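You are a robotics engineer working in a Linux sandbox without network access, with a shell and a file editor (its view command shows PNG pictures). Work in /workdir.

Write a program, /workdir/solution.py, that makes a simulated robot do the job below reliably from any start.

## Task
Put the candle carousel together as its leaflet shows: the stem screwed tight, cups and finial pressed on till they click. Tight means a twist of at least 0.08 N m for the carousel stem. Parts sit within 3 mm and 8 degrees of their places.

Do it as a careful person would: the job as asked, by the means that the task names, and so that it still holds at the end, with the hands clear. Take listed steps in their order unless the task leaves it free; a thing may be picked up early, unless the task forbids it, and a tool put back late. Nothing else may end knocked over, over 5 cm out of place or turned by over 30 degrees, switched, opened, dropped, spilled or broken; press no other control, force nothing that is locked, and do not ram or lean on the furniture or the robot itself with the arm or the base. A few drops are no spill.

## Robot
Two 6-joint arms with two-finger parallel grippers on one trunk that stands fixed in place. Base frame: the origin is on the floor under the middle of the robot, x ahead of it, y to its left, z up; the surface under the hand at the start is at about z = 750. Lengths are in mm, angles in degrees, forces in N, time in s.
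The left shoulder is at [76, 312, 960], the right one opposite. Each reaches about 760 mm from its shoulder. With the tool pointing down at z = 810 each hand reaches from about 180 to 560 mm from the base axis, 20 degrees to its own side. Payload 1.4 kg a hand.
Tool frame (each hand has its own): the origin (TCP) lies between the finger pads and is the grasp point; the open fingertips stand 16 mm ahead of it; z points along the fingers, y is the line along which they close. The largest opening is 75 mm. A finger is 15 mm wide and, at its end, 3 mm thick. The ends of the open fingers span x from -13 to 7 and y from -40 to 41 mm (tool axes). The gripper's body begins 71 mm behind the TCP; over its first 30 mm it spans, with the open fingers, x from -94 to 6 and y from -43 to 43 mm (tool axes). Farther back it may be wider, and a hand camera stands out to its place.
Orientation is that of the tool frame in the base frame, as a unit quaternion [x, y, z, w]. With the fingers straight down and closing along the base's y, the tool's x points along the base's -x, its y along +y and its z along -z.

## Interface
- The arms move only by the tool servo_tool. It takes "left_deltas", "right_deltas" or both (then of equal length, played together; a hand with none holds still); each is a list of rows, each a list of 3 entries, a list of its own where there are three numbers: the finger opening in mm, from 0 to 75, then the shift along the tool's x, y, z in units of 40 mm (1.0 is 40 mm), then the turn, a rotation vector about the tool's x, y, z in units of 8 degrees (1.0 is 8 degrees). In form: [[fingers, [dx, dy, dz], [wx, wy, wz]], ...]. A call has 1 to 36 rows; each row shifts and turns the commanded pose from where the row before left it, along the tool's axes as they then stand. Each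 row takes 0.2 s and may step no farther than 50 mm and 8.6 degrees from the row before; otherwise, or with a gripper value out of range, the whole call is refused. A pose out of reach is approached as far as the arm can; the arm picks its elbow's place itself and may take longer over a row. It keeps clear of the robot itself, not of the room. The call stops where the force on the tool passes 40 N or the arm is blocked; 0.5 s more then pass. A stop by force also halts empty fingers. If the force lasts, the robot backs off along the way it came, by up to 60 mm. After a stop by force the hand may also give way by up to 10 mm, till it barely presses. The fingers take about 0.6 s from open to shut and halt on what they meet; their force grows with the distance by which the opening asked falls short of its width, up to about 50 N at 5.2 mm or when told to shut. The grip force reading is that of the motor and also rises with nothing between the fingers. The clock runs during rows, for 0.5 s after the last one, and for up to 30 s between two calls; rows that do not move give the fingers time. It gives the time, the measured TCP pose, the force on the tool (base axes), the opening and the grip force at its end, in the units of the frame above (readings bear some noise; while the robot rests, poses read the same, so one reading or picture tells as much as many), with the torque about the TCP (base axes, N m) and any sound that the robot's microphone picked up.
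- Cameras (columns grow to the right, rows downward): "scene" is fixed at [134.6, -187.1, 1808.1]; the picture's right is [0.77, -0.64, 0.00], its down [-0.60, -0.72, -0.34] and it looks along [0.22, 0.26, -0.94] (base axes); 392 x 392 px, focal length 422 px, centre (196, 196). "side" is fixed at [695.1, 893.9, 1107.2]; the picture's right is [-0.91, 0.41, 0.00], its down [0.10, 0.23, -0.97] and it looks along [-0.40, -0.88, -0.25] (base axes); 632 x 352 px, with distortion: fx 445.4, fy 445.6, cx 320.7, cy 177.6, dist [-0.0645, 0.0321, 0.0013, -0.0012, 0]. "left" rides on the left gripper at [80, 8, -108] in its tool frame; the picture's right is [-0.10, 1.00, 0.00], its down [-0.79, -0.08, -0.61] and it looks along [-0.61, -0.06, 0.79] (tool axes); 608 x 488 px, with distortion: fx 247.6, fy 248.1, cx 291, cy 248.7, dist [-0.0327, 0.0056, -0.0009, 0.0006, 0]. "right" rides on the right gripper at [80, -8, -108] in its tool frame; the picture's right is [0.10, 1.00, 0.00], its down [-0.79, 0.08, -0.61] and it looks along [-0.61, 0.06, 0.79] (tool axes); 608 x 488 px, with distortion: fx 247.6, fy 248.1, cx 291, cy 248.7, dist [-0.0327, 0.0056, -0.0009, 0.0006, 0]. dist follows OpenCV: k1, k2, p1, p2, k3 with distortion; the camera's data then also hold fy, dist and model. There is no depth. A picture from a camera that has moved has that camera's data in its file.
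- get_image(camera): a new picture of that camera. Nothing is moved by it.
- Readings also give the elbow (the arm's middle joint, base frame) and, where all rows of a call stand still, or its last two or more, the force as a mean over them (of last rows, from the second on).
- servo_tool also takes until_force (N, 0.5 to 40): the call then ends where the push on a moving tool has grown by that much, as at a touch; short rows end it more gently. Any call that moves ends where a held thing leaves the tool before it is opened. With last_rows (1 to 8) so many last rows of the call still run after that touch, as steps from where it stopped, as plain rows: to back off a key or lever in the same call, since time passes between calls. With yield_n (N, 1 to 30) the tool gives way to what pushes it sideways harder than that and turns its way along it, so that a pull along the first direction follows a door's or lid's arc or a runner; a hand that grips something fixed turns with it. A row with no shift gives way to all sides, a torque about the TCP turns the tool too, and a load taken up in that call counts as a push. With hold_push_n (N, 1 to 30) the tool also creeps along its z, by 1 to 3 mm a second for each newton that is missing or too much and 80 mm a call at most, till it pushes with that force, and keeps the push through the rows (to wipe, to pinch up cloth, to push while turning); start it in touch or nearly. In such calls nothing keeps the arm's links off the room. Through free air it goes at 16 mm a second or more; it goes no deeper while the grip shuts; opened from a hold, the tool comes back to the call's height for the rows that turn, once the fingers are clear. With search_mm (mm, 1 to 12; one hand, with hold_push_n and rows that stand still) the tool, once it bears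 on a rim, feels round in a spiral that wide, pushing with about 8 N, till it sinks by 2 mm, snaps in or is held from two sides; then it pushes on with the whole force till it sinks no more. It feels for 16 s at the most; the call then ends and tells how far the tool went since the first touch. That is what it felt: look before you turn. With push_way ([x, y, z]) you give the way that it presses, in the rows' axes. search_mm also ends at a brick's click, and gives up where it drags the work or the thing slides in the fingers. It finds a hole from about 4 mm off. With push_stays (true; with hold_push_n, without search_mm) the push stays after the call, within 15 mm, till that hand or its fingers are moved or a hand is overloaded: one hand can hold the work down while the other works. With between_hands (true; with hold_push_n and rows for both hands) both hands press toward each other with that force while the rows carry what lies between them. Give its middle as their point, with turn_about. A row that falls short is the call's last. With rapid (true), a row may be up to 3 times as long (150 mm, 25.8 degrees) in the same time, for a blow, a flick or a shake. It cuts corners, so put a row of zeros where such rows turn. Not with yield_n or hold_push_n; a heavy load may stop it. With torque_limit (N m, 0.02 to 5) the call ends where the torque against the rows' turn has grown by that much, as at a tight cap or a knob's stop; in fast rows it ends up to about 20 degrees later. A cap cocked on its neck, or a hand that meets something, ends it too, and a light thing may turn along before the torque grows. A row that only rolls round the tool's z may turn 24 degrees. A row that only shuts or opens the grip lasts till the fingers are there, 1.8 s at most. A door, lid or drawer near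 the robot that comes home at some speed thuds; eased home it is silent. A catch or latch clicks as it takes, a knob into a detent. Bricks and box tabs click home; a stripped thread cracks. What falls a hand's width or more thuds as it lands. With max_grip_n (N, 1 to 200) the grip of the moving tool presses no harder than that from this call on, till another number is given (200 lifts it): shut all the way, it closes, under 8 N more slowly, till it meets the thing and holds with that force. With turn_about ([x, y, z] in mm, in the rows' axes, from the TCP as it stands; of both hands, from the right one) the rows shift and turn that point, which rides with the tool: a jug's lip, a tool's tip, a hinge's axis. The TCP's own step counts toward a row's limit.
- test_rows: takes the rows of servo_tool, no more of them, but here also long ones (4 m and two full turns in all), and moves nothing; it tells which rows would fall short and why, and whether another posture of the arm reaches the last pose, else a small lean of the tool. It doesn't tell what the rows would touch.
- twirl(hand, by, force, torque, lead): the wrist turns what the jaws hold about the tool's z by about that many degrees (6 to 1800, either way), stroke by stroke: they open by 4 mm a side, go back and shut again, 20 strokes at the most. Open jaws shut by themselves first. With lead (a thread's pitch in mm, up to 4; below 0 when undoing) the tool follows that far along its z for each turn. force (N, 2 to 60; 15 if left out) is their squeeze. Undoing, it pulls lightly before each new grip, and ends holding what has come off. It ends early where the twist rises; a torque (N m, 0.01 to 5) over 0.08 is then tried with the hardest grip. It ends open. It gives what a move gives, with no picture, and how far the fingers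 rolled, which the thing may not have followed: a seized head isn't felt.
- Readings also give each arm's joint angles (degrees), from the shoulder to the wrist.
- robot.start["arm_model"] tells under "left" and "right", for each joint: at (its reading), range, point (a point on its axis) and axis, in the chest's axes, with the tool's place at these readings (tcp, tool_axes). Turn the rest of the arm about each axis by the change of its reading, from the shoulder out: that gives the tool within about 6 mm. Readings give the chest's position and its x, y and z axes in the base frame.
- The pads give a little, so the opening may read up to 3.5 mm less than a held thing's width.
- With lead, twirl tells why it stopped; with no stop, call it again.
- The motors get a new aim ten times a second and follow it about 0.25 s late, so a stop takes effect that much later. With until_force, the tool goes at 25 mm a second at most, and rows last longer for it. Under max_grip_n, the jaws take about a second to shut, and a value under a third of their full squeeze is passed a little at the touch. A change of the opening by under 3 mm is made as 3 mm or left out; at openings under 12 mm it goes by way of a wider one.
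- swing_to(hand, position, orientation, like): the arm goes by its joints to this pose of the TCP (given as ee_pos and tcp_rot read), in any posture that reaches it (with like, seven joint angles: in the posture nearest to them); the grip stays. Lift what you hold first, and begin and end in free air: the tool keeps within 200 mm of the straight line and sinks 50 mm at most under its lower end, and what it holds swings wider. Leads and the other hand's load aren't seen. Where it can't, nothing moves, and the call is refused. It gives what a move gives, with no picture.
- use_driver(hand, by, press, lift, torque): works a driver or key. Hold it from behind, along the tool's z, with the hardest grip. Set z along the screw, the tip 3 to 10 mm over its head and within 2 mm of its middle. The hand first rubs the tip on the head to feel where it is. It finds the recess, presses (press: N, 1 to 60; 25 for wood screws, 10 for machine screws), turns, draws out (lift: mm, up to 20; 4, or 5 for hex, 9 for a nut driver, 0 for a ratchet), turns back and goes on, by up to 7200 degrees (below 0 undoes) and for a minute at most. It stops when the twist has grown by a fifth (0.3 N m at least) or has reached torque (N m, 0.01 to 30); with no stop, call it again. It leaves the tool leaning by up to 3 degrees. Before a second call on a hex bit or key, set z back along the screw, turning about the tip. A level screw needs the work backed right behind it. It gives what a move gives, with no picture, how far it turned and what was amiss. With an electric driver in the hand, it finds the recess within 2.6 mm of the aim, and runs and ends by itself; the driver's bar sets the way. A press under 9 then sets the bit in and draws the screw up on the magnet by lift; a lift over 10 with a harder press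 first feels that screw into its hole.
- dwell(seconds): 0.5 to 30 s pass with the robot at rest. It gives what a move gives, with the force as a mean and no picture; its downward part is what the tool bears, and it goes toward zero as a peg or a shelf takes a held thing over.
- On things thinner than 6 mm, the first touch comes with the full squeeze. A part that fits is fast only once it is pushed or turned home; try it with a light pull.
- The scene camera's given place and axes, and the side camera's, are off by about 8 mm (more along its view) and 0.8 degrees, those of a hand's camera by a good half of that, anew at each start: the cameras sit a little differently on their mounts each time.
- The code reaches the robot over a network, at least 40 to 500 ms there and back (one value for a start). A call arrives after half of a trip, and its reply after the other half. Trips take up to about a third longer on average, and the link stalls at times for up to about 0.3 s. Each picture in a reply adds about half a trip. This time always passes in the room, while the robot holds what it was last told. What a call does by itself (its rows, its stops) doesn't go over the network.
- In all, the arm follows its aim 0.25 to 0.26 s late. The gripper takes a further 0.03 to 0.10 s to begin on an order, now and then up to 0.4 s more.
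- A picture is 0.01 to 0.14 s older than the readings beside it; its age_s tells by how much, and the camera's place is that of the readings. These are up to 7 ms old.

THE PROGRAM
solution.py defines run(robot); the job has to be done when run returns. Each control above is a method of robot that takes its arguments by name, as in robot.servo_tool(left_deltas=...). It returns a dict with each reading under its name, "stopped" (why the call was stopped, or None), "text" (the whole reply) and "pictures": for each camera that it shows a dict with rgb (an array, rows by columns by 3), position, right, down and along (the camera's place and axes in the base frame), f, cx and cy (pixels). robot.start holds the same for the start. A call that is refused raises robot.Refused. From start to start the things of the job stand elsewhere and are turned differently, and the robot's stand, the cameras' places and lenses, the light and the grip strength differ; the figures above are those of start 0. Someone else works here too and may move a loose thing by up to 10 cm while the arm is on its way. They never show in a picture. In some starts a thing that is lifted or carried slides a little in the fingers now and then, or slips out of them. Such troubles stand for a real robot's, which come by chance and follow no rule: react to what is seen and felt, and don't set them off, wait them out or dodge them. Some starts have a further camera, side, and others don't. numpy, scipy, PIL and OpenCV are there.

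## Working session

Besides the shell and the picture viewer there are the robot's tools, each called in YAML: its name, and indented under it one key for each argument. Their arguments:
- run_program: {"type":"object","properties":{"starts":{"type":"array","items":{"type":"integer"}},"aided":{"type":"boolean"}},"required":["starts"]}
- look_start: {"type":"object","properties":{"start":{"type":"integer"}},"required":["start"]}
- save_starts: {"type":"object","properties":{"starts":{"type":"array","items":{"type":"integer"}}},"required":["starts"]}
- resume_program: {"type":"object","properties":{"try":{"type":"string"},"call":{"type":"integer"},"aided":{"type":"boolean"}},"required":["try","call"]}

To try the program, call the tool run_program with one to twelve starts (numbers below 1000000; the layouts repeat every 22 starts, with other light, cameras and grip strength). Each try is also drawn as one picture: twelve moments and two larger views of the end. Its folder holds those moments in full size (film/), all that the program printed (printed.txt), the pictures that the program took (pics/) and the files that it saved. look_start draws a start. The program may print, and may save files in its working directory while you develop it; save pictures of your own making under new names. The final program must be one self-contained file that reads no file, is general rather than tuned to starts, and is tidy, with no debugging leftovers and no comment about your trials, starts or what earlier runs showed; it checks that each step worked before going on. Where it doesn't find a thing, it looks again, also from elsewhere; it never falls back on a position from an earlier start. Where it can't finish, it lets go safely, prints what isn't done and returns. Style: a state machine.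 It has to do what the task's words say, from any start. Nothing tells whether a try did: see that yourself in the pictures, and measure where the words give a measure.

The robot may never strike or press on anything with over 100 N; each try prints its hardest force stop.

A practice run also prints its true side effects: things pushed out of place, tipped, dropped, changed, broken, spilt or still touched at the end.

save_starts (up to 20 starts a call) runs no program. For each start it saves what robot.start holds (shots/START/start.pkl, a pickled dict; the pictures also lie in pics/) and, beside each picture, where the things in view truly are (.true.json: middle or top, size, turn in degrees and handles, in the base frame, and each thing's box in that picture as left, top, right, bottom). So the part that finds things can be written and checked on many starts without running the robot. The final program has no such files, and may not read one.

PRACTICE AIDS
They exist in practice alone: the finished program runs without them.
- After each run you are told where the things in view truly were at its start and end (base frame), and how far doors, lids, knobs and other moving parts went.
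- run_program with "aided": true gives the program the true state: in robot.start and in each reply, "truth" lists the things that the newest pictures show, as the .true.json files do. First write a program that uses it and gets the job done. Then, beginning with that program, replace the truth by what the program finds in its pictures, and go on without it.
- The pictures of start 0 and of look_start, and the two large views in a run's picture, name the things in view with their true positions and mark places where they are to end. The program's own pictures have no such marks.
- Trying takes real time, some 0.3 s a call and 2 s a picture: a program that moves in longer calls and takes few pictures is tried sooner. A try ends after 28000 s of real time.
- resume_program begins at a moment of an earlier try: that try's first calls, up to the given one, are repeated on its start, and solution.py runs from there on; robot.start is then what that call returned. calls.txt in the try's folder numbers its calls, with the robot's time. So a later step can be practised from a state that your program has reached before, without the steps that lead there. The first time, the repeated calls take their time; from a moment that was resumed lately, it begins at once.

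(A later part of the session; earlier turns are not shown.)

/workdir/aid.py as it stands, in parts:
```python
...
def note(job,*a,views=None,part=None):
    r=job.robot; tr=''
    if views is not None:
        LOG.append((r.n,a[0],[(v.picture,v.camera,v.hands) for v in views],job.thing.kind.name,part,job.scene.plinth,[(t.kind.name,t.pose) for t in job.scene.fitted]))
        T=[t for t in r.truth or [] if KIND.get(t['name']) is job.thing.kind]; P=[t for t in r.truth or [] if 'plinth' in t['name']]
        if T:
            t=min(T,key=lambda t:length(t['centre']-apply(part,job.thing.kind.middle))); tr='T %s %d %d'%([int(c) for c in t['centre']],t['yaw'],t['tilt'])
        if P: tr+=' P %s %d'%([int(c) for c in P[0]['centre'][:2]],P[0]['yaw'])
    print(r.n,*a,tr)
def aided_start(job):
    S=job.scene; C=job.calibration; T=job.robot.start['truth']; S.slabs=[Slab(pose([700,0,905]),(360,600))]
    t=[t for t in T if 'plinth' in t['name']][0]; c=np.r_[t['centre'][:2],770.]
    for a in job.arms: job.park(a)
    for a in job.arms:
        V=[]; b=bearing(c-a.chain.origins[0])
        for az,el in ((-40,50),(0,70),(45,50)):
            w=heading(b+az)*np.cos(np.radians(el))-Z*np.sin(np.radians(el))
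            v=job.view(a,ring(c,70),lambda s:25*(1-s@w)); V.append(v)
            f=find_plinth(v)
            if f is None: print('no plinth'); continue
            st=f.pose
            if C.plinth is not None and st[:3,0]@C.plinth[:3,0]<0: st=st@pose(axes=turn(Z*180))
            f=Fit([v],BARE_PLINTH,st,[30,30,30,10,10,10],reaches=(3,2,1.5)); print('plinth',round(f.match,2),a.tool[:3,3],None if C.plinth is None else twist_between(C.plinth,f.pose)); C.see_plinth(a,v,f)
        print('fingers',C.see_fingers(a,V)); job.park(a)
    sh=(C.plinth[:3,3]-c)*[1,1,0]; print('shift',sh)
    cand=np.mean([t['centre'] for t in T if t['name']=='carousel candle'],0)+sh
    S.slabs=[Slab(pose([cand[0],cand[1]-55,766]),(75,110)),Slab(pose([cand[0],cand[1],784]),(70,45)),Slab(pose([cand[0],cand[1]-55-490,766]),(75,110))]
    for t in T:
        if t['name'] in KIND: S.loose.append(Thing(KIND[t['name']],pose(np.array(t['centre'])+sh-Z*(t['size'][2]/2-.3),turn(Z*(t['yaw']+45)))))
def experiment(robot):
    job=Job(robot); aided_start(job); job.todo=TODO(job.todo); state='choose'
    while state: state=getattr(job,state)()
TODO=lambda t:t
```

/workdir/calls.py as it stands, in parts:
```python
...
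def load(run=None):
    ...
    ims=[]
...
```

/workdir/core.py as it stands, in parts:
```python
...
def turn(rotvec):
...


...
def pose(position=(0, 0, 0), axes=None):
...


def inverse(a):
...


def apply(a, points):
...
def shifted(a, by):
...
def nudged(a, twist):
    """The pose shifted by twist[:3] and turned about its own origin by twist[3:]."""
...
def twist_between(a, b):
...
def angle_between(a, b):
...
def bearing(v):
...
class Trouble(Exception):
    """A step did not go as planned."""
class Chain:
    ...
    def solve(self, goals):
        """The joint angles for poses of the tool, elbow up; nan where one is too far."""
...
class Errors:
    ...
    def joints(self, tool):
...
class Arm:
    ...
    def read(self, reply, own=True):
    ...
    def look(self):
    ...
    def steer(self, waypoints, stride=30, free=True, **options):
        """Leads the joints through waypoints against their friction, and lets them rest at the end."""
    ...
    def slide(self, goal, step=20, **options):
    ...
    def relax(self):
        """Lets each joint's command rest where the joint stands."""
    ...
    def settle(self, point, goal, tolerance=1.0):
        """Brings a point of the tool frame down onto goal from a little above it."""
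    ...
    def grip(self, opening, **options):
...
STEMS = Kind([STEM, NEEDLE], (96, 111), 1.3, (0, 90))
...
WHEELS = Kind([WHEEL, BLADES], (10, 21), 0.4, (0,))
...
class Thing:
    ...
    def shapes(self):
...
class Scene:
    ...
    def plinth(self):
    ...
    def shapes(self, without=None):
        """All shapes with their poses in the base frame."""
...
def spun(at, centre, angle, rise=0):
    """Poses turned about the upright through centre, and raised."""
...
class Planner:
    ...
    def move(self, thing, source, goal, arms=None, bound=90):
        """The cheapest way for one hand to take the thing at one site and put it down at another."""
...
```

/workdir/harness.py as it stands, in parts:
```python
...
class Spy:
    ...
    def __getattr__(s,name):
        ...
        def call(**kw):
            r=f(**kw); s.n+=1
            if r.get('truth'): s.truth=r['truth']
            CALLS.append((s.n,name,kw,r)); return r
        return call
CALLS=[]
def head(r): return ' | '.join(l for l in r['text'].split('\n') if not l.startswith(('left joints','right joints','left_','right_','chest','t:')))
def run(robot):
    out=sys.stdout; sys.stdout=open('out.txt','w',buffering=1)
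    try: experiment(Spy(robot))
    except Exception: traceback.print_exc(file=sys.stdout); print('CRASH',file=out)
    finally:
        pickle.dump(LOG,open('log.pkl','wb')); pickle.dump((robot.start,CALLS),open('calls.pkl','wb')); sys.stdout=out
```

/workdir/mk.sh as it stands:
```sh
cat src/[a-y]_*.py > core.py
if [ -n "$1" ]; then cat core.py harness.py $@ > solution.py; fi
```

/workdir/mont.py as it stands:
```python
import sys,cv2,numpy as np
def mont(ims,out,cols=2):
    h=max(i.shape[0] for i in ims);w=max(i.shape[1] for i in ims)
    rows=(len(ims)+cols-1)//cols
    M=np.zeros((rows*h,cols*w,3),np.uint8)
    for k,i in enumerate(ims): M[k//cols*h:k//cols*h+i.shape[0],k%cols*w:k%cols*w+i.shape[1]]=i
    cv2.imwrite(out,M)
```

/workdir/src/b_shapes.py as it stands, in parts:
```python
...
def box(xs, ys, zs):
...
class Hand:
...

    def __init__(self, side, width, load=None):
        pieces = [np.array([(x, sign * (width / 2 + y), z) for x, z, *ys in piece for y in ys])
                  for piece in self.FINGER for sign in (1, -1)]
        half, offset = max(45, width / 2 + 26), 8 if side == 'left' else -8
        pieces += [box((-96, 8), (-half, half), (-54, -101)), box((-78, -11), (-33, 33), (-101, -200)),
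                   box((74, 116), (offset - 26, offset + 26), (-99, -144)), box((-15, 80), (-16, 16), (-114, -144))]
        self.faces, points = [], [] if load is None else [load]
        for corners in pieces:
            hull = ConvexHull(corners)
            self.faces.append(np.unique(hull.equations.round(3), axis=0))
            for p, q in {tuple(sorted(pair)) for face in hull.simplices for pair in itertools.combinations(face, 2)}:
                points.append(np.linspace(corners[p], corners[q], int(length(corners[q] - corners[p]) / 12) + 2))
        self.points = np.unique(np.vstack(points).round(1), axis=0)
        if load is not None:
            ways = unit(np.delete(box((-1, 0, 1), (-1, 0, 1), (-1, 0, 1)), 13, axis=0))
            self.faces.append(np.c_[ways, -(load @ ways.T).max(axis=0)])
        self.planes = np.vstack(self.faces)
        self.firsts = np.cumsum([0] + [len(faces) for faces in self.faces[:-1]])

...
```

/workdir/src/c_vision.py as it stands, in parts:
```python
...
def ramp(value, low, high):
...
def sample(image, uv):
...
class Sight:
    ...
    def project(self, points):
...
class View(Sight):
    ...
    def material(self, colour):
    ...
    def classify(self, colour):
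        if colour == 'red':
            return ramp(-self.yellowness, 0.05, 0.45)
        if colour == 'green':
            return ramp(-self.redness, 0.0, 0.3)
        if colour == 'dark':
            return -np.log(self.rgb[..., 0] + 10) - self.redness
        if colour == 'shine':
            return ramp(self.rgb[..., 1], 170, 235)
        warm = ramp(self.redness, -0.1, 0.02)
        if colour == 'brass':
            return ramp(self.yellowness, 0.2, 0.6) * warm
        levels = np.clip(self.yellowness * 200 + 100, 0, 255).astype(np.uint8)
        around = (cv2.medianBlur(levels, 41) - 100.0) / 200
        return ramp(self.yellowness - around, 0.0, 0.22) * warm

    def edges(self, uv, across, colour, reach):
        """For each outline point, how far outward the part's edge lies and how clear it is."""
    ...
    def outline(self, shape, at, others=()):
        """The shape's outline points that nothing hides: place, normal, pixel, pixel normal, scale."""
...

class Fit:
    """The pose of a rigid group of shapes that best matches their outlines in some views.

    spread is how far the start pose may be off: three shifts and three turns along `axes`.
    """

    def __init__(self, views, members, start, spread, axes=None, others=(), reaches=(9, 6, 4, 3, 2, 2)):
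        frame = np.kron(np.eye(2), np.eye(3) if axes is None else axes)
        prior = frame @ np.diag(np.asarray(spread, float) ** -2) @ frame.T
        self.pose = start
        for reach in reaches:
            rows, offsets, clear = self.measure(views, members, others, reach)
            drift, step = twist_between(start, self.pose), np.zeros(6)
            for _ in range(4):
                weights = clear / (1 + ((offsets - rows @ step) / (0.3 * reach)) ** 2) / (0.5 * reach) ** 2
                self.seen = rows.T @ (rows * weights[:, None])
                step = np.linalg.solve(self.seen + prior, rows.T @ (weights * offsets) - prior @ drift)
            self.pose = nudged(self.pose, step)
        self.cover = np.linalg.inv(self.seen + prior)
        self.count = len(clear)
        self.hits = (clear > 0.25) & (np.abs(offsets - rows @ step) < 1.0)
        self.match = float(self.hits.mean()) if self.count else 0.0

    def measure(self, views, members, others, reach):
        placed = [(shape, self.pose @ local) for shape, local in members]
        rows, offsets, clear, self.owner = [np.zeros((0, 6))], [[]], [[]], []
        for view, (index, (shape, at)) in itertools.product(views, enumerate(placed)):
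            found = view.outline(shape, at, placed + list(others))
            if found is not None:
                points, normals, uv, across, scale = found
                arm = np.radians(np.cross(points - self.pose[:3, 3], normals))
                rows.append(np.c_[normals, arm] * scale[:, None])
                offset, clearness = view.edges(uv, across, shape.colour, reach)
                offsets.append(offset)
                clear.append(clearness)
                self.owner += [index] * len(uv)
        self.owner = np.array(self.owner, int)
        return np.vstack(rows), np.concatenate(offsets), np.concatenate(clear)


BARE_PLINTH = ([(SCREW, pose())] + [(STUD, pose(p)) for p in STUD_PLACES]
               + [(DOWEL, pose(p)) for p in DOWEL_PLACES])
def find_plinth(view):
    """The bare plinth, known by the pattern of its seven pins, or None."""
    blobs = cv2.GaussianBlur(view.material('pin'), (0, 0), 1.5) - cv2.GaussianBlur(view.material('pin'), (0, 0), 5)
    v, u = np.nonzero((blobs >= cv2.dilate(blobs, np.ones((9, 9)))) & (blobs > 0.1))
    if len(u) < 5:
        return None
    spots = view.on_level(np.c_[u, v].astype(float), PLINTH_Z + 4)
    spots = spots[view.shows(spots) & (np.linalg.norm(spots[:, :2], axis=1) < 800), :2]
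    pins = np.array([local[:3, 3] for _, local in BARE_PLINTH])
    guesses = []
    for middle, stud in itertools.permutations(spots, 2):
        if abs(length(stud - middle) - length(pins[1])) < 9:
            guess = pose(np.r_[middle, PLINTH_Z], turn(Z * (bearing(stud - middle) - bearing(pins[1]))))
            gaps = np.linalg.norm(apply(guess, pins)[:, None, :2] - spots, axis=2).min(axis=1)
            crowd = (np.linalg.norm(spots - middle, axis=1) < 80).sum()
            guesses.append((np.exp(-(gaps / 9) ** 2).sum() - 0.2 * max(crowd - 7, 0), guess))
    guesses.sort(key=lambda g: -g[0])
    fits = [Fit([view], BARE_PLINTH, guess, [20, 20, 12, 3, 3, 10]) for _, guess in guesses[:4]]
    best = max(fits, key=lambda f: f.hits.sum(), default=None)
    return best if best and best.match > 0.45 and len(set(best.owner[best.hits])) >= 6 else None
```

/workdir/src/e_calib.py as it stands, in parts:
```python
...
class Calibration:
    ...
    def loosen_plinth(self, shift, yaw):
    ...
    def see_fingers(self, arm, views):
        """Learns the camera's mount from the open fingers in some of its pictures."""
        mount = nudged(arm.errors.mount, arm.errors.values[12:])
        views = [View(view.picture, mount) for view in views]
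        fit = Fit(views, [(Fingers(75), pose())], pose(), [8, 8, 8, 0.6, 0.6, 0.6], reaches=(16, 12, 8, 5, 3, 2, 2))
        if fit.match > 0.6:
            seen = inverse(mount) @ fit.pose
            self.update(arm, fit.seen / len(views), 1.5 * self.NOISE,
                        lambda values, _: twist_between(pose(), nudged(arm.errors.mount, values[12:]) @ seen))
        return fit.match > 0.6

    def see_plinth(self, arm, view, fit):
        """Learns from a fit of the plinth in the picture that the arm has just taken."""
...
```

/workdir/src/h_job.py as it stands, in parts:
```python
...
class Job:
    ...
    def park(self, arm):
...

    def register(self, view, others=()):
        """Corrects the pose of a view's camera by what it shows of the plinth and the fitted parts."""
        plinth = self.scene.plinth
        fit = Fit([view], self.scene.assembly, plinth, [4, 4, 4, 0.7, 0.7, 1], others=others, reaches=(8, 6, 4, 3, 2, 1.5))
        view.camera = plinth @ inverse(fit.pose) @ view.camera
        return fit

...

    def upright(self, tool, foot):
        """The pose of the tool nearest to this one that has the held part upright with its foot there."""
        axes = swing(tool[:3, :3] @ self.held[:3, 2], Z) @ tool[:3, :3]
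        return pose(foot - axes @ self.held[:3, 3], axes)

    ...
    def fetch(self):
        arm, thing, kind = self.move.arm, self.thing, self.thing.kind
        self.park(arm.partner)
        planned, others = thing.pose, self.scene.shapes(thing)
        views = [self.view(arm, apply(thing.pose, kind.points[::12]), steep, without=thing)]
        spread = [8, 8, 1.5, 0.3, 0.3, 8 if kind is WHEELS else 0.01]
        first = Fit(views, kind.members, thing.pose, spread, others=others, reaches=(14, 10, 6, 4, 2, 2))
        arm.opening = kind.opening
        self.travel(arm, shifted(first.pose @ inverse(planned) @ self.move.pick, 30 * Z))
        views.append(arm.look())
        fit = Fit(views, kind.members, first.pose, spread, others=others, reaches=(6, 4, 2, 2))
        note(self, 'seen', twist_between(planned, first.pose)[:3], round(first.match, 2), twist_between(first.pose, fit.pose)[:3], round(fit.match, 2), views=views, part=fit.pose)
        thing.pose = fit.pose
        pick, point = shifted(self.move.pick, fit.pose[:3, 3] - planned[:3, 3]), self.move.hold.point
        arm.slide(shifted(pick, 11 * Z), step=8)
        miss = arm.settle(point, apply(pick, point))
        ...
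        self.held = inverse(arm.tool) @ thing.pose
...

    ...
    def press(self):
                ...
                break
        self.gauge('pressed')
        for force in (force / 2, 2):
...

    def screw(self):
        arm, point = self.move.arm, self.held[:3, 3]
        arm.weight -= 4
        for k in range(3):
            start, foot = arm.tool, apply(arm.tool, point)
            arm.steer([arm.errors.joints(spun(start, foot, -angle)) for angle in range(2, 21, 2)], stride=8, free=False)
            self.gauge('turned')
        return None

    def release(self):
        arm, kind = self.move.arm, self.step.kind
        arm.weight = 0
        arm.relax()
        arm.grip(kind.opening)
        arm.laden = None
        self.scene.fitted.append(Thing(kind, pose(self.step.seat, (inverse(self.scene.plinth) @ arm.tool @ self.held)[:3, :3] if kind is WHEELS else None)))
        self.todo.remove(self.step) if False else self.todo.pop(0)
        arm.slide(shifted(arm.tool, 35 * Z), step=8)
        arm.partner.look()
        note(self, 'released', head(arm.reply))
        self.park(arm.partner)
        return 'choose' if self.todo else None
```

View /workdir/v1.png

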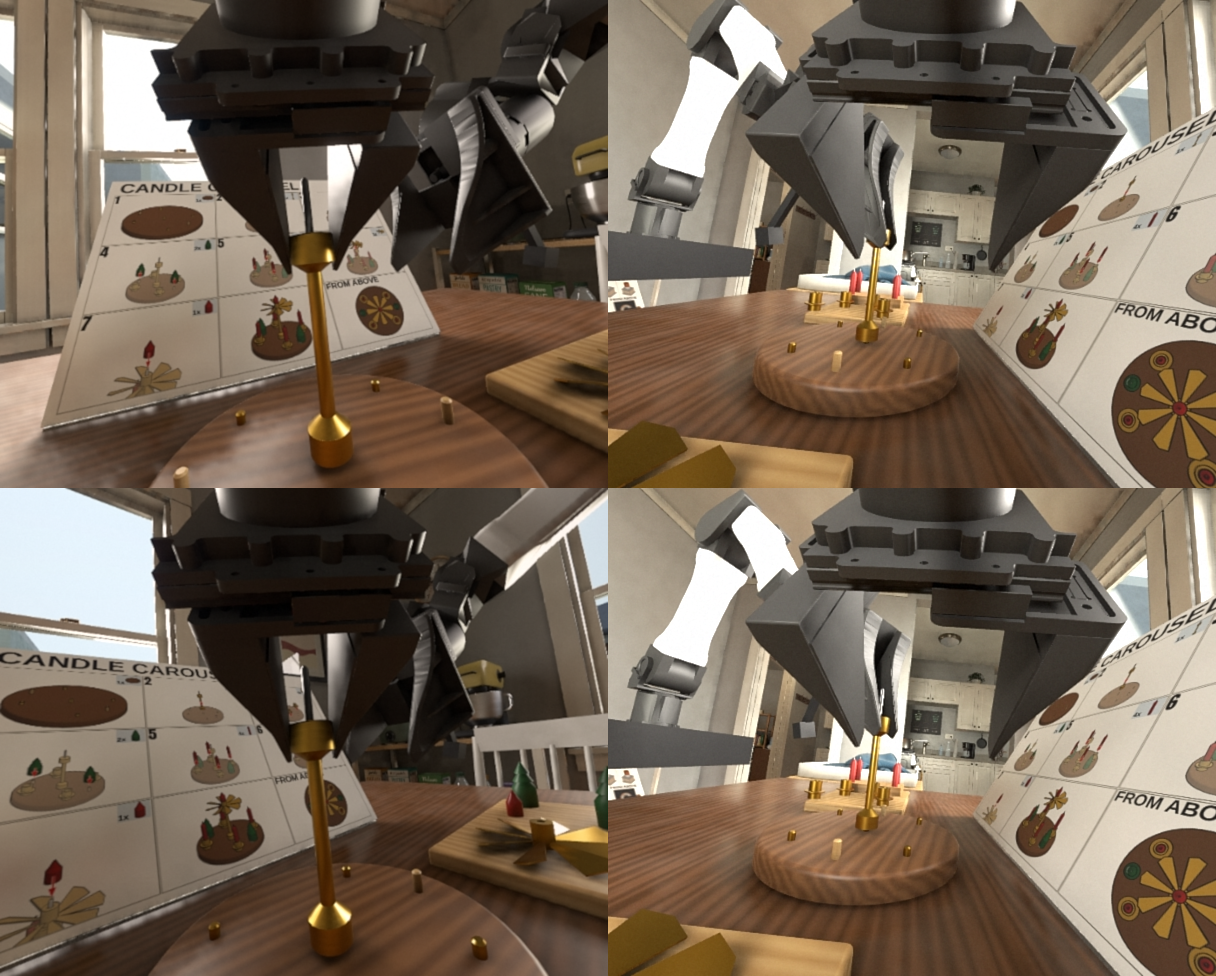

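```bash
cd /workdir; python - <<'E'
import re
p='src/c_vision.py'; s=open(p).read()
old=s[s.index("class Fit:"):s.index("    def measure(self, views")]
new='''class Fit:
    """The pose of a rigid group of shapes that best matches their outlines in some views.

    spread is how far the start pose may be off: three shifts and three turns along `axes`.
    """

    def __init__(self, views, members, start, spread, axes=None, others=(), reaches=(6, 4, 3, 2, 1.5), search=True):
        axes, spread = np.eye(3) if axes is None else axes, np.asarray(spread, float)
        frame = np.kron(np.eye(2), axes)
        prior = frame @ np.diag(spread ** -2) @ frame.T
        self.pose = start
        if search:
            self.pose = shifted(start, self.search(views, members, others, axes * spread[:3]))
        for reach in reaches:
            rows, offsets, clear = self.measure(views, members, others, reach)
            drift, step = twist_between(start, self.pose), np.zeros(6)
            for _ in range(4):
                weights = clear / (1 + ((offsets - rows @ step) / (0.3 * reach)) ** 2) / (0.5 * reach) ** 2
                self.seen = rows.T @ (rows * weights[:, None])
                step = np.linalg.solve(self.seen + prior, rows.T @ (weights * offsets) - prior @ drift)
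            self.pose = nudged(self.pose, step)
        self.cover = np.linalg.inv(self.seen + prior)
        self.count = len(clear)
        self.hits = (clear > 0.25) & (np.abs(offsets - rows @ step) < 1.0)
        self.match = float(self.hits.mean()) if self.count else 0.0

    def outlines(self, views, members, others):
        placed = [(shape, self.pose @ local) for shape, local in members]
        for (number, view), (index, (shape, at)) in itertools.product(enumerate(views), enumerate(placed)):
            found = view.outline(shape, at, placed + list(others))
            if found is not None:
                yield number, index, shape.colour, found

    def search(self, views, members, others, spreads):
        """The shift, within three spreads, that puts most of each material just inside its outline."""
        counts = np.clip(np.linalg.norm(spreads, axis=0) * 1.5, 0, 14).astype(int)
        grid = box(*(np.arange(-n, n + 1) * 3 / max(n, 1) for n in counts))
        grid = grid[np.linalg.norm(grid, axis=1) < 3.1]
        shifts, score, total = grid @ spreads.T, np.zeros(len(grid)), 1
        for number, _, colour, (points, _, uv, across, _) in self.outlines(views, members, others):
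            if colour != 'steel':
                view = views[number]
                rates = np.stack([view.project(points + axis) - uv for axis in (X, Y, Z)])
                moved = uv + np.tensordot(shifts, rates, 1)
                score += (sample(view.material(colour), moved - 1.7 * across)
                          - sample(view.material(colour), moved + 1.7 * across)).sum(axis=1)
                total += len(uv)
        return shifts[np.argmax(score / total - 0.008 * (grid ** 2).sum(axis=1))]

'''
s=s.replace(old,new)
old=s[s.index("    def measure(self, views"):s.index("BARE_PLINTH = ")]
new='''    def measure(self, views, members, others, reach):
        rows, offsets, clear, source = [np.zeros((0, 6))], [[]], [[]], []
        for number, index, colour, (points, normals, uv, across, scale) in self.outlines(views, members, others):
            arm = np.radians(np.cross(points - self.pose[:3, 3], normals))
            rows.append(np.c_[normals, arm] * scale[:, None])
            offset, clearness = views[number].edges(uv, across, colour, reach)
            offsets.append(offset)
            clear.append(clearness)
            source += [(number, index)] * len(uv)
        self.view_of, self.owner = np.array(source, int).reshape(-1, 2).T
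        return np.vstack(rows), np.concatenate(offsets), np.concatenate(clear)


'''
s=s.replace(old,new)
s=s.replace("Fit([view], BARE_PLINTH, guess, [20, 20, 12, 3, 3, 10])","Fit([view], BARE_PLINTH, guess, [20, 20, 12, 3, 3, 10], reaches=(9, 6, 4, 3, 2, 2), search=False)")
s=s.replace("return ramp(-self.redness, 0.0, 0.3)","return ramp(-self.redness, -0.1, 0.2)")
open(p,'w').write(s)
p='src/e_calib.py'; s=open(p).read()
s=s.replace("reaches=(16, 12, 8, 5, 3, 2, 2))","reaches=(16, 12, 8, 5, 3, 2, 2), search=False)")
open(p,'w').write(s)
p='aid.py'; s=open(p).read()
s=s.replace("[(v.picture,v.camera,v.hands) for v in views]","[(v.picture,v.camera,[(h.side,h.width,m) for h,m in v.hands]) for v in views]")
s=s.replace("reaches=(3,2,1.5));","reaches=(3,2,1.5),search=False);")
open(p,'w').write(s)
p='src/b_shapes.py'; s=open(p).read()
s=s.replace("""    def __init__(self, side, width, load=None):
""","""    def __init__(self, side, width, load=None):
        self.side, self.width = side, width
""")
open(p,'w').write(s)

p='src/h_job.py'; s=open(p).read()
old=s[s.index("    def register(self"):s.index("    def upright(self")]
new='''    def register(self, arm, others=(), learn=True):
        """A new view whose camera is placed by what it shows of the plinth and the fitted parts."""
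        view = arm.look()
        fit = Fit([view], self.scene.assembly, self.scene.plinth, [4, 4, 4, 0.7, 0.7, 1.5], others=others)
        seen, view.match, view.moved = inverse(view.camera) @ fit.pose, fit.match, twist_between(self.scene.plinth, fit.pose)
        if fit.match > 0.4 and learn:
            self.calibration.see_plinth(arm, view, fit)
        view.seen = seen if fit.match > 0.4 else None
        return view

    def gauge(self, tag='', learn=True):
        """Sees with both cameras how far the held part's foot is from its seat."""
        arm, kind = self.move.arm, self.step.kind
        carried = Thing(kind, arm.tool @ self.held).shapes
        views = [self.register(arm.partner, carried), self.register(arm, carried, learn)][::-1]
        for view in views:
            if view.seen is not None:
                view.camera = self.scene.plinth @ inverse(view.seen)
        fit = Fit(views, kind.members, views[0].tool @ self.held, [2.5, 2.5, 2.5, 2, 2, 2 if kind is WHEELS else 0.01],
                  others=self.scene.shapes(self.thing))
        self.held = inverse(views[0].tool) @ fit.pose
        miss = fit.pose[:3, 3] - apply(self.scene.plinth, self.step.seat)
        self.target = apply(arm.tool, self.held[:3, 3]) - miss
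        note(self, tag, 'm', np.array([f.match for f in views + [fit]]), 'miss', miss, 'lean', fit.pose[:2, 2] * 57, 'own', views[0].moved[:3].round(1), 'yaw %.1f' % bearing(self.scene.plinth[:3, 0]), views=views, part=fit.pose)
        return miss, angle_between(fit.pose[:3, 2], Z)

'''
s=s.replace(old,new)
old=s[s.index("    def screw(self"):s.index("    def release(self")]
new='''    def screw(self):
        arm, hold, sweep = self.move.arm, self.move.hold, 60
        for stroke in range(40):
            start, foot, yaw = arm.tool, apply(arm.tool, self.held[:3, 3]), self.scene.plinth
            arm.weight = -4
            arm.steer([arm.errors.joints(spun(start, foot, -angle)) for angle in range(2, sweep + 1, 2)], stride=8, free=False)
            self.calibration.loosen_plinth(3, 5)
            miss, lean = self.gauge('turned')
            if twist_between(yaw, self.scene.plinth)[5] < -8 and miss[2] < 1.5:
                return 'release'
            arm.weight = 0
            arm.relax()
            arm.grip(self.step.kind.opening + 6)
            seat = self.scene.plinth[:3, 3]
            begin = self.move.place.copy()
            begin[:3, 3] = seat + (max(miss[2], 0) + hold.height) * Z - begin[:3, :3] @ hold.point
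            arm.steer([arm.errors.joints(spun(begin, seat, -angle, 2)) for angle in range(sweep - 6, -1, -6)], stride=12)
            stem = Thing(STEMS, pose(max(miss[2], 0) * Z))
            self.scene.fitted.append(stem)
            self.calibration.loosen_plinth(0.7, 0.5)
            view = self.register(arm)
            self.scene.fitted.remove(stem)
            at = view.camera @ view.seen @ stem.pose
            error = arm.settle(hold.point, apply(at, hold.height * Z), 0.8)
            note(self, 'regrip', round(view.match, 2), view.moved, round(error, 1))
            arm.grip(0)
            self.held = inverse(arm.tool) @ at
        raise Trouble('the stem does not get tight')

'''
s=s.replace(old,new)
s=s.replace("self.todo.remove(self.step) if False else self.todo.pop(0)","self.todo.pop(0)")
s=s.replace("Fit(views, kind.members, thing.pose, spread, others=others, reaches=(14, 10, 6, 4, 2, 2))","Fit(views, kind.members, thing.pose, spread, others=others)")
s=s.replace("others=others, reaches=(6, 4, 2, 2))","others=others, search=False)")
s=s.replace("self.gauge('pressed')","self.gauge('pressed', False)")
open(p,'w').write(s)
E
sed -i 's/^TODO=.*/TODO=lambda t:t[:1]/' aid.py; sh mk.sh aid.py
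```

```text
(no output)
```

run_program:
  starts: [3]
  aided: true

```text
start 3: the program ran to its end; ended at 1160 s after 480 calls; force stops 0; side effects: none; picture: runs/025_start3/film.png
truly, at the start (base frame, mm): carousel plinth middle [515.0, 104.0, 766.0], turned -95.0 degrees; carousel candle middle [422.0, 375.0, 798.0], turned 90.0 degrees; carousel candle middle [512.0, 375.0, 798.0], turned 90.0 degrees; carousel candle middle [422.0, 425.0, 798.0], turned 90.0 degrees; carousel candle middle [512.0, 425.0, 798.0], turned 90.0 degrees; wooden fir tree middle [507.0, -225.0, 795.0], turned -90.0 degrees; wooden fir tree middle [427.0, -175.0, 795.0], turned -90.0 degrees; vane wheel middle [467.0, -95.0, 776.0], turned -90.0 degrees; candle cup middle [394.0, 264.0, 780.0], turned 86.0 degrees; candle cup middle [507.0, 260.0, 780.0], turned 90.0 degrees; candle cup middle [427.0, 320.0, 780.0], turned 90.0 degrees; candle cup middle [481.0, 314.0, 780.0], turned -121.0 degrees; carousel stem middle [427.0, -225.0, 836.0], turned -90.0 degrees; finial middle [507.0, -175.0, 781.0], turned -90.0 degrees; candle board middle [467.0, 345.0, 767.0], turned 0.0 degrees; trimmings board middle [467.0, -145.0, 762.0], turned -180.0 degrees
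truly, at the end (base frame, mm): carousel plinth middle [512.0, 154.0, 766.0], turned 122.0 degrees; carousel candle middle [424.0, 381.0, 798.0], turned 93.0 degrees; carousel candle middle [514.0, 386.0, 798.0], turned 93.0 degrees; carousel candle middle [422.0, 431.0, 798.0], turned 93.0 degrees; carousel candle middle [511.0, 435.0, 798.0], turned 92.0 degrees; wooden fir tree middle [507.0, -225.0, 795.0], turned -90.0 degrees; wooden fir tree middle [427.0, -175.0, 795.0], turned -90.0 degrees; vane wheel middle [467.0, -95.0, 776.0], turned -90.0 degrees; candle cup middle [401.0, 269.0, 780.0], turned 89.0 degrees; candle cup middle [514.0, 271.0, 780.0], turned 93.0 degrees; candle cup middle [432.0, 327.0, 780.0], turned 93.0 degrees; candle cup middle [485.0, 323.0, 780.0], turned -118.0 degrees; carousel stem middle [512.0, 154.0, 841.0], turned -173.0 degrees; finial middle [507.0, -175.0, 781.0], turned -90.0 degrees; candle carousel leaflet middle [760.0, 100.0, 883.0], turned -90.0 degrees; trimmings board middle [467.0, -145.0, 762.0], turned 180.0 degrees
CRASH
```

```bash
cd /workdir; tail -n +9 $(ls -d runs/* | tail -1)/out.txt | cut -c1-220 | head -70
```

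```text
shift [-5.31  3.47 -0.  ]
16 choose stem [ 421.69 -221.53  821.3 ] l c5 l60 a2 -54/59>5/59 
21 seen [ 4.88 -2.47  0.53] 0.81 [ 0.02 -0.11 -0.01] 0.45 T [427, -225, 836] -90 0 P [515, 104] -95
26 grip 1.0 23.0 51.7 
32 hover m [0.87 0.83 0.73] miss [ 1.13 -2.46 23.71] lean [-0.2   1.12] own [-3.8  1.1  0.2] yaw 175.3 T [516, 104, 865] -30 1 P [515, 104] -95
38 trim 0.31 6 [ 2.42 -1.68 17.72] 
42 landed m [0.79 0.74 0.74] miss [-0.33  0.43  2.57] lean [0.55 0.12] own [-1.   0.5  0.4] yaw 175.4 T [514, 105, 845] -30 0 P [514, 105] -95
45 turned m [0.64 0.73 0.75] miss [ 0.19 -0.65  3.02] lean [0.01 0.52] own [-1.4 -1.5 -1.2] yaw 175.1 T [514, 105, 844] -89 0 P [514, 105] -95
53 regrip 0.78 [ 0.24  1.35  0.02  0.19 -0.01  0.27] 0.7 
58 turned m [0.62 0.73 0.77] miss [ 0.03 -0.2   3.06] lean [0.16 0.29] own [-0.5 -0.6 -0.4] yaw 175.1 T [514, 105, 844] -149 0 P [514, 105] -95
67 regrip 0.74 [0.07 1.48 0.49 0.18 0.28 0.07] 0.6 
72 turned m [0.61 0.72 0.74] miss [ 0.12 -0.58  2.82] lean [0.05 0.41] own [ 0.7  0.3 -0.3] yaw 175.1 T [514, 105, 844] 152 0 P [514, 105] -95
80 regrip 0.77 [ 0.39  0.69  0.29  0.03  0.31 -0.01] 0.8 
85 turned m [0.6  0.73 0.75] miss [ 0.06 -0.46  2.78] lean [-0.01  0.54] own [-0.   0.3 -0.4] yaw 175.0 T [514, 105, 844] 93 0 P [514, 105] -95
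96 regrip 0.8 [ 0.21 -0.05  0.32  0.09  0.34 -0.01] 0.6 
101 turned m [0.61 0.7  0.77] miss [ 0.14 -0.19  2.71] lean [0.01 0.88] own [-0.6 -0.8 -0.5] yaw 175.0 T [514, 105, 844] 34 0 P [514, 105] -95
105 regrip 0.76 [ 0.14  0.53  0.87  0.03  0.27 -0.07] 0.8 
110 turned m [0.64 0.73 0.75] miss [ 0.07 -0.48  2.38] lean [0.05 0.48] own [ 0.1  0.6 -0.4] yaw 175.0 T [514, 105, 844] -26 0 P [514, 105] -95
118 regrip 0.77 [ 0.46 -0.09  0.15  0.    0.25 -0.05] 0.5 
123 turned m [0.6  0.74 0.74] miss [ 0.07 -0.23  2.33] lean [0.08 0.42] own [-0.   0.3 -0.4] yaw 174.9 T [514, 105, 843] -85 0 P [514, 105] -95
129 regrip 0.75 [ 0.27 -0.06  0.07  0.04  0.16  0.  ] 0.7 
134 turned m [0.61 0.72 0.77] miss [ 0.08 -0.29  2.15] lean [0.03 0.46] own [ 0.5  0.3 -0.3] yaw 174.9 T [514, 105, 843] -144 0 P [514, 105] -95
142 regrip 0.78 [-0.02 -0.01  0.4  -0.04  0.31 -0.05] 0.5 
147 turned m [0.58 0.74 0.78] miss [ 0.02 -0.27  1.97] lean [0.15 0.49] own [ 0.1  0.2 -0.6] yaw 175.0 T [515, 105, 843] 156 0 P [515, 105] -95
157 regrip 0.75 [ 0.24 -0.08  0.28 -0.01  0.16 -0.13] 0.6 
162 turned m [0.62 0.68 0.76] miss [ 0.14 -0.22  1.83] lean [0.06 1.03] own [-0.3 -1.2 -0.2] yaw 174.9 T [515, 105, 843] 96 0 P [515, 105] -95
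167 regrip 0.77 [-0.01  0.83  0.38 -0.02  0.11 -0.01] 0.7 
172 turned m [0.59 0.71 0.75] miss [ 0.06 -0.27  1.66] lean [0.04 0.82] own [ 0.2  0.4 -0.5] yaw 174.8 T [515, 105, 843] 37 0 P [515, 105] -95
180 regrip 0.75 [ 0.05 -0.36 -0.04 -0.07  0.02  0.03] 0.6 
185 turned m [0.61 0.73 0.77] miss [0.03 0.   1.46] lean [0.01 0.69] own [ 0.1 -0.3 -0.4] yaw 174.9 T [515, 105, 843] -24 0 P [515, 105] -95
196 regrip 0.75 [ 0.4   0.56  0.53 -0.04  0.17 -0.01] 0.9 
201 turned m [0.58 0.7  0.76] miss [-0.05  0.05  1.29] lean [0.15 0.41] own [ 0.3  0.6 -0.3] yaw 174.5 T [515, 105, 842] -83 0 P [515, 105] -96
208 regrip 0.77 [-0.12  0.23  0.03  0.05  0.23 -0.03] 0.7 
213 turned m [0.6  0.73 0.74] miss [-0.06  0.2   1.05] lean [0.09 0.72] own [-0.1  0.  -0.2] yaw 174.4 T [514, 105, 842] -142 0 P [515, 105] -96
218 regrip 0.78 [-0.15 -0.2   0.11 -0.06  0.08  0.01] 0.8 
223 turned m [0.56 0.71 0.72] miss [-0.18  0.26  0.72] lean [0.22 0.21] own [ 0.2  0.4 -0.2] yaw 174.4 T [514, 105, 842] 158 0 P [515, 105] -96
229 regrip 0.73 [0.04 0.45 0.07 0.01 0.14 0.02] 0.8 
234 turned m [0.57 0.74 0.75] miss [-0.14  0.1   1.04] lean [ 0.37 -0.3 ] own [ 0.3 -0.  -0.2] yaw 173.4 T [513, 104, 842] 98 0 P [513, 104] -97
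245 regrip 0.78 [-0.1  -0.36  0.22  0.03  0.2  -0.18] 1.0 
250 turned m [0.58 0.69 0.75] miss [-0.1   0.27  0.57] lean [0.28 0.18] own [ 0.2 -0.  -0.3] yaw 172.6 T [512, 103, 842] 39 0 P [512, 103] -97
263 regrip 0.73 [-0.28 -0.38  0.12  0.03  0.05 -0.09] 1.1 
268 turned m [0.58 0.7  0.74] miss [-0.17  0.25  0.57] lean [ 0.41 -0.25] own [ 0.2 -0.  -0.2] yaw 170.9 T [510, 101, 842] -22 0 P [510, 101] -99
278 regrip 0.76 [ 0.15  0.54  0.21  0.03  0.13 -0.02] 0.7 
283 turned m [0.55 0.75 0.76] miss [-0.11  0.19  0.4 ] lean [ 0.43 -0.2 ] own [ 0.2 -0.  -0.4] yaw 169.9 T [509, 100, 841] -82 0 P [509, 100] -100
296 regrip 0.76 [ 0.03 -0.02  0.31  0.01  0.11 -0.08] 0.7 
301 turned m [0.57 0.7  0.76] miss [ 0.01 -0.35 -0.09] lean [ 0.31 -0.36] own [ 0.2  0.2 -0. ] yaw 169.2 T [508, 100, 841] -141 0 P [508, 100] -101
311 regrip 0.77 [ 0.43  0.43  0.27  0.   -0.    0.07] 0.6 
316 turned m [0.58 0.73 0.74] miss [-0.02 -0.29 -0.1 ] lean [ 0.44 -0.65] own [-0.2 -0.2 -0.4] yaw 169.0 T [508, 100, 841] 159 0 P [508, 100] -101
322 regrip 0.78 [ 0.   -0.1   0.43  0.04  0.19 -0.08] 0.5 
327 turned m [0.54 0.74 0.77] miss [-0.08 -0.11  0.02] lean [ 0.41 -0.08] own [-0.1 -0.1 -0.6] yaw 167.6 T [505, 99, 841] 99 0 P [505, 99] -102
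335 regrip 0.78 [ 0.34  0.5   0.25 -0.02  0.15  0.04] 0.8 
340 turned m [0.57 0.74 0.77] miss [ 0.04 -0.46 -0.45] lean [ 0.43 -0.65] own [ 0.4  0.  -0.2] yaw 167.0 T [504, 99, 841] 40 0 P [504, 99] -103
354 regrip 0.77 [-0.08 -0.26  0.09 -0.04  0.16 -0.07] 1.5 
359 turned m [0.62 0.71 0.78] miss [-0.   -0.57 -0.65] lean [ 0.52 -0.77] own [ 0.2  0.  -0. ] yaw 166.0 T [503, 98, 841] -20 0 P [503, 98] -104
370 regrip 0.76 [-0.06 -0.44  0.31  0.02  0.18 -0.02] 0.7 
375 turned m [0.19 0.15 0.71] miss [ 2.45  6.82 -0.97] lean [0.2  0.47] own [ 1.1 -1.9  4.7] yaw 166.0 T [506, 106, 841] -51 0 P [506, 106] -116
385 regrip 0.49 [ 3.81  8.   -1.55 -0.03  0.13 -0.38] 0.5 
390 turned m [0.06 0.14 0.66] miss [ 5.7   8.47 -0.42] lean [0.11 0.18] own [ 0.5  2.5 -2.8] yaw 165.7 T [513, 115, 841] -80 0 P [513, 115] -145
404 regrip 0.49 [ 4.76  9.34 -0.71  0.01  0.11  1.77] 2.3 
409 turned m [0.07 0.19 0.75] miss [10.77  7.83 -0.1 ] lean [ 0.44 -0.32] own [ 4.3  4.1 -0.8] yaw 167.2 T [523, 123, 841] -116 0 P [523, 123] 179
419 regrip 0.44 [ 8.28  7.5  -1.02  0.14  0.35 -0.02] 0.7 
424 turned m [0.13 0.2  0.67] miss [ 7.54 11.23 -0.09] lean [ 0.37 -0.35] own [3.2 4.2 7.9] yaw 167.3 T [527, 134, 841] -138 0 P [527, 134] 157
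437 regrip 0.46 [ 5.74 11.15 -0.24  0.01  0.25 -0.01] 0.7 
442 turned m [0.   0.2  0.68] miss [4.19 9.82 0.15] lean [ 0.43 -0.48] own [ 0.3  0.2 -0. ] yaw 167.3 T [529, 143, 841] -152 0 P [530, 143] 143
453 regrip 0.51 [ 6.59 10.23  0.61  0.09 -0.03  0.01] 0.8 
458 turned m [0.14 0.21 0.65] miss [-6.78  3.36 -0.68] lean [ 0.25 -0.06] own [ 7.9  5.9 -2.7] yaw 167.3 T [525, 144, 841] -157 0 P [525, 144] 138
471 regrip 0.42 [10.11  2.91  3.24  0.25  0.55  0.22] 1.5 
476 turned m [0.16 0.16 0.23] miss [-15.93  -9.02   3.49] lean [0.73 0.91] own [ 9.5 -4.3  6. ] yaw 167.9 T [513, 154, 841] -173 0 P [512, 154] 122
Traceback (most recent call last):
  File "solution.py", line 1419, in run
```

```bash
cd /workdir; python - <<'E'
from calls import *
s,C=load('025')
import collections
H=collections.Counter()
for n,name,kw,r in C:
    h=' | '.join(l for l in r['text'].split('\n') if not l.startswith(('left joints','right joints','left_','right_','chest','t:')))
    H[h[:150]]+=1
for k,v in H.most_common(8): print(v,k)
for n,name,kw,r in C:
    if n in (43,160,281,338,357,373,388,407,422): print(n,name,len(kw.get('left_deltas',[])),r['left_wrist_force'],r['left_ft_torque'],r['left_width'],r['left_gripper_force'])
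print([k for k in C[42][3]])
E
head -12 runs/025*/calls.txt | cut -c1-150; tail -2 runs/025*/calls.txt | cut -c1-150; ls -la --time-style=full-iso runs/025*/ | head -12; du -sh runs
```

```text
375 
105 taken
43 servo_tool 35 [0.9, 0.0, 2.1] [-0.08, 0.09, 0.03] 23.0 52.0
160 servo_tool 1 [-0.1, 0.7, 2.9] [0.06, -0.09, -0.02] 23.0 52.4
281 servo_tool 2 [0.2, -0.1, 4.0] [0.13, -0.05, 0.04] 23.0 51.4
338 servo_tool 2 [-0.3, 0.4, 3.3] [-0.11, -0.14, 0.02] 23.0 51.5
357 servo_tool 1 [-0.2, -0.2, 3.4] [0.06, -0.18, 0.07] 23.0 52.3
373 servo_tool 2 [-1.2, -0.1, 3.6] [0.04, 0.01, 0.33] 23.0 52.3
388 servo_tool 2 [2.0, -1.2, 3.2] [-0.17, 0.08, 0.08] 23.0 51.9
407 servo_tool 3 [2.6, -1.6, 1.9] [-0.19, 0.03, 0.29] 23.0 52.2
422 servo_tool 2 [2.3, -0.3, 4.1] [-0.14, 0.09, 0.25] 23.0 52.1
['stopped', 'text', 't', 'left_ee_pos', 'left_tcp_rot', 'left_wrist_force', 'left_ft_torque', 'left_width', 'left_gripper_force', 'left_joint angles', 'left_elbow', 'right_ee_pos', 'right_tcp_rot', 'right_wrist_force', 'right_ft_torque', 'right_width', 'right_gripper_force', 'right_joint angles', 'right_elbow', "left joints allow a turn about the tool's z of", 'chest position', 'chest axes', 'truth', 'pictures']
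1 5.7 s servo_tool
2 11.2 s servo_tool
3 11.6 s get_image
4 19.9 s servo_tool
5 20.3 s get_image
6 25.2 s servo_tool
7 25.7 s get_image
8 34.7 s servo_tool
9 36.1 s servo_tool
10 43.9 s servo_tool
11 44.4 s get_image
12 49.2 s servo_tool
479 1159.0 s servo_tool
480 1159.4 s get_image
total 156964
drwxr-xr-x  4 agent agent     4096 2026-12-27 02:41:10.164995756 +0000 .
drwxr-xr-x 38 agent agent     4096 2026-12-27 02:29:31.984974169 +0000 ..
-rw-r--r--  1 agent agent 98792560 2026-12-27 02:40:37.020994732 +0000 calls.pkl
-rw-r--r--  1 agent agent    10867 1970-01-01 00:00:00.000000000 +0000 calls.txt
drwxr-xr-x  2 agent agent     4096 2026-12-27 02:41:10.120995755 +0000 film
-rw-r--r--  1 agent agent  1199223 1970-01-01 00:00:00.000000000 +0000 film.png
-rw-r--r--  1 agent agent 60605003 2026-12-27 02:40:36.796994725 +0000 log.pkl
-rw-r--r--  1 agent agent     7737 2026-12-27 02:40:36.764994724 +0000 out.txt
drwxr-xr-x  2 agent agent    12288 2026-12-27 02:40:36.639735379 +0000 pics
-rw-r--r--  1 agent agent        6 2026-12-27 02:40:36.764994724 +0000 printed.txt
-rw-r--r--  1 agent agent    73780 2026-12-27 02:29:31.994363342 +0000 solution.py
1.3G	runs
```

```bash
cd /workdir; df -h . | tail -1; rm -f runs/01[0-46-9]*/calls.pkl runs/02[0-4]*/calls.pkl runs/025*/calls.pkl; python - <<'E'
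p='src/h_job.py'; s=open(p).read()
s=s.replace('''    def register(self, arm, others=(), learn=True):
        """A new view whose camera is placed by what it shows of the plinth and the fitted parts."""
        view = arm.look()
        fit = Fit([view], self.scene.assembly, self.scene.plinth, [4, 4, 4, 0.7, 0.7, 1.5], others=others)
''','''    def register(self, arm, others=(), learn=True, yaws=(0,)):
        """A new view whose camera is placed by what it shows of the plinth and the fitted parts."""
        view, fit = arm.look(), None
        for yaw in yaws:
            trial = Fit([view], self.scene.assembly, self.scene.plinth @ pose(axes=turn(Z * yaw)), [4, 4, 4, 0.7, 0.7, 2], others=others)
            fit = trial if fit is None or trial.match > fit.match else fit
            if fit.match > 0.62:
                break
''')
s=s.replace('''    def gauge(self, tag='', learn=True):''','''    def gauge(self, tag='', learn=True):''')
old=s[s.index("    def screw(self"):s.index("    def release(self")]
new='''    def screw(self):
        arm, hold, sweep, turned = self.move.arm, self.move.hold, 60, 0
        while turned < 2000:
            arm.weight = -4
            parts = 1 if turned + sweep < 1420 else 3
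            for _ in range(parts):
                start, foot, before = arm.tool, apply(arm.tool, self.held[:3, 3]), self.scene.plinth
                reply = arm.steer([arm.errors.joints(spun(start, foot, -angle)) for angle in range(4, sweep // parts + 1, 4)], stride=12, free=False)
                turned += sweep // parts
                self.calibration.loosen_plinth(3, 8)
                view = self.register(arm.partner, Thing(STEMS, arm.tool @ self.held).shapes, yaws=range(0, -25, -5))
                note(self, 'turned', turned, round(view.match, 2), view.moved, reply[arm.side + '_ft_torque'][2], head(reply), views=[view], part=arm.tool @ self.held)
                if twist_between(before, self.scene.plinth)[5] < -5 and turned > 1300:
                    self.gauge('tight')
                    return 'release'
            arm.weight = 0
            arm.relax()
            arm.grip(self.step.kind.opening + 6)
            seat, height = self.scene.plinth[:3, 3], max(4 - turned / 360, 0)
            begin = self.move.place.copy()
            begin[:3, 3] = seat + (height + hold.height) * Z - begin[:3, :3] @ hold.point
            arm.steer([arm.errors.joints(spun(begin, seat, -angle, 1)) for angle in range(sweep - 6, -1, -6)], stride=20)
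            stem = Thing(STEMS, pose(height * Z))
            self.scene.fitted.append(stem)
            self.calibration.loosen_plinth(0.7, 0.5)
            view = self.register(arm)
            self.scene.fitted.remove(stem)
            at = view.camera @ view.seen @ stem.pose
            error = arm.settle(hold.point, apply(at, hold.height * Z), 1.3)
            arm.grip(0)
            self.held = inverse(arm.tool) @ at
        raise Trouble('the stem does not get tight')

'''
s=s.replace(old,new)
open(p,'w').write(s)
p='harness.py'; s=open(p).read()
s=s.replace("CALLS.append((s.n,name,kw,r)); return r","CALLS.append((s.n,name,kw,{k:v for k,v in r.items() if k!='pictures'}))\n            if name=='get_image': r['pictures'][kw['camera']]['k']=s.k; s.k+=1\n            return r")
s=s.replace("s.n=0;","s.n=0; s.k=0;").replace("pickle.dump((robot.start,CALLS)","pickle.dump((None,CALLS)")
open(p,'w').write(s)
p='aid.py'; s=open(p).read()
s=s.replace("[(v.picture,v.camera,","[({k:w for k,w in v.picture.items() if k!='rgb'},v.camera,")
s=s.replace("""    while state: state=getattr(job,state)()
""","""    while state:
        try: state=getattr(job,state)()
        except Exception:
            traceback.print_exc(file=sys.stdout,limit=-2); job.todo.pop(0); state='choose' if job.todo else None
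            for a in job.arms: a.weight=0; a.laden=None; a.grip(50); a.slide(shifted(a.tool,40*Z))
            for a in job.arms: job.park(a)
    print('cpu',time.process_time())
""")
open(p,'w').write(s)
E
sed -i 's/^TODO=.*/TODO=lambda t:t/' aid.py; sh mk.sh aid.py
```

```text
/dev/vda        252G  2.9G   79G   4% /
```

run_program:
  starts: [3]
  aided: true

```text
start 3: the program ran to its end; ended at 1040 s after 379 calls; force stops 0; side effects: none; picture: runs/026_start3/film.png
truly, at the start (base frame, mm): carousel plinth middle [515.0, 104.0, 766.0], turned -95.0 degrees; carousel candle middle [422.0, 375.0, 798.0], turned 90.0 degrees; carousel candle middle [512.0, 375.0, 798.0], turned 90.0 degrees; carousel candle middle [422.0, 425.0, 798.0], turned 90.0 degrees; carousel candle middle [512.0, 425.0, 798.0], turned 90.0 degrees; wooden fir tree middle [507.0, -225.0, 795.0], turned -90.0 degrees; wooden fir tree middle [427.0, -175.0, 795.0], turned -90.0 degrees; vane wheel middle [467.0, -95.0, 776.0], turned -90.0 degrees; candle cup middle [394.0, 264.0, 780.0], turned 86.0 degrees; candle cup middle [507.0, 260.0, 780.0], turned 90.0 degrees; candle cup middle [427.0, 320.0, 780.0], turned 90.0 degrees; candle cup middle [481.0, 314.0, 780.0], turned -121.0 degrees; carousel stem middle [427.0, -225.0, 836.0], turned -90.0 degrees; finial middle [507.0, -175.0, 781.0], turned -90.0 degrees; candle board middle [467.0, 345.0, 767.0], turned 0.0 degrees; trimmings board middle [467.0, -145.0, 762.0], turned -180.0 degrees
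truly, at the end (base frame, mm): carousel plinth middle [502.0, 124.0, 766.0], turned -119.0 degrees; carousel candle middle [422.0, 375.0, 798.0], turned 90.0 degrees; carousel candle middle [512.0, 375.0, 798.0], turned 90.0 degrees; carousel candle middle [422.0, 425.0, 798.0], turned 90.0 degrees; carousel candle middle [512.0, 425.0, 798.0], turned 90.0 degrees; wooden fir tree middle [507.0, -225.0, 795.0], turned -90.0 degrees; wooden fir tree middle [427.0, -175.0, 795.0], turned -90.0 degrees; vane wheel middle [467.0, -95.0, 776.0], turned -90.0 degrees; candle cup middle [353.0, 56.0, 764.0], turned 127.0 degrees; candle cup middle [507.0, 260.0, 780.0], turned 90.0 degrees; candle cup middle [521.0, 58.0, 784.0], turned 34.0 degrees; candle cup middle [481.0, 314.0, 780.0], turned -121.0 degrees; carousel stem middle [502.0, 124.0, 841.0], turned -53.0 degrees; finial middle [507.0, -175.0, 781.0], turned -90.0 degrees; trimmings board middle [467.0, -145.0, 762.0], turned 180.0 degrees; candle carousel leaflet middle [760.0, 100.0, 883.0], turned -90.0 degrees
CRASH
```

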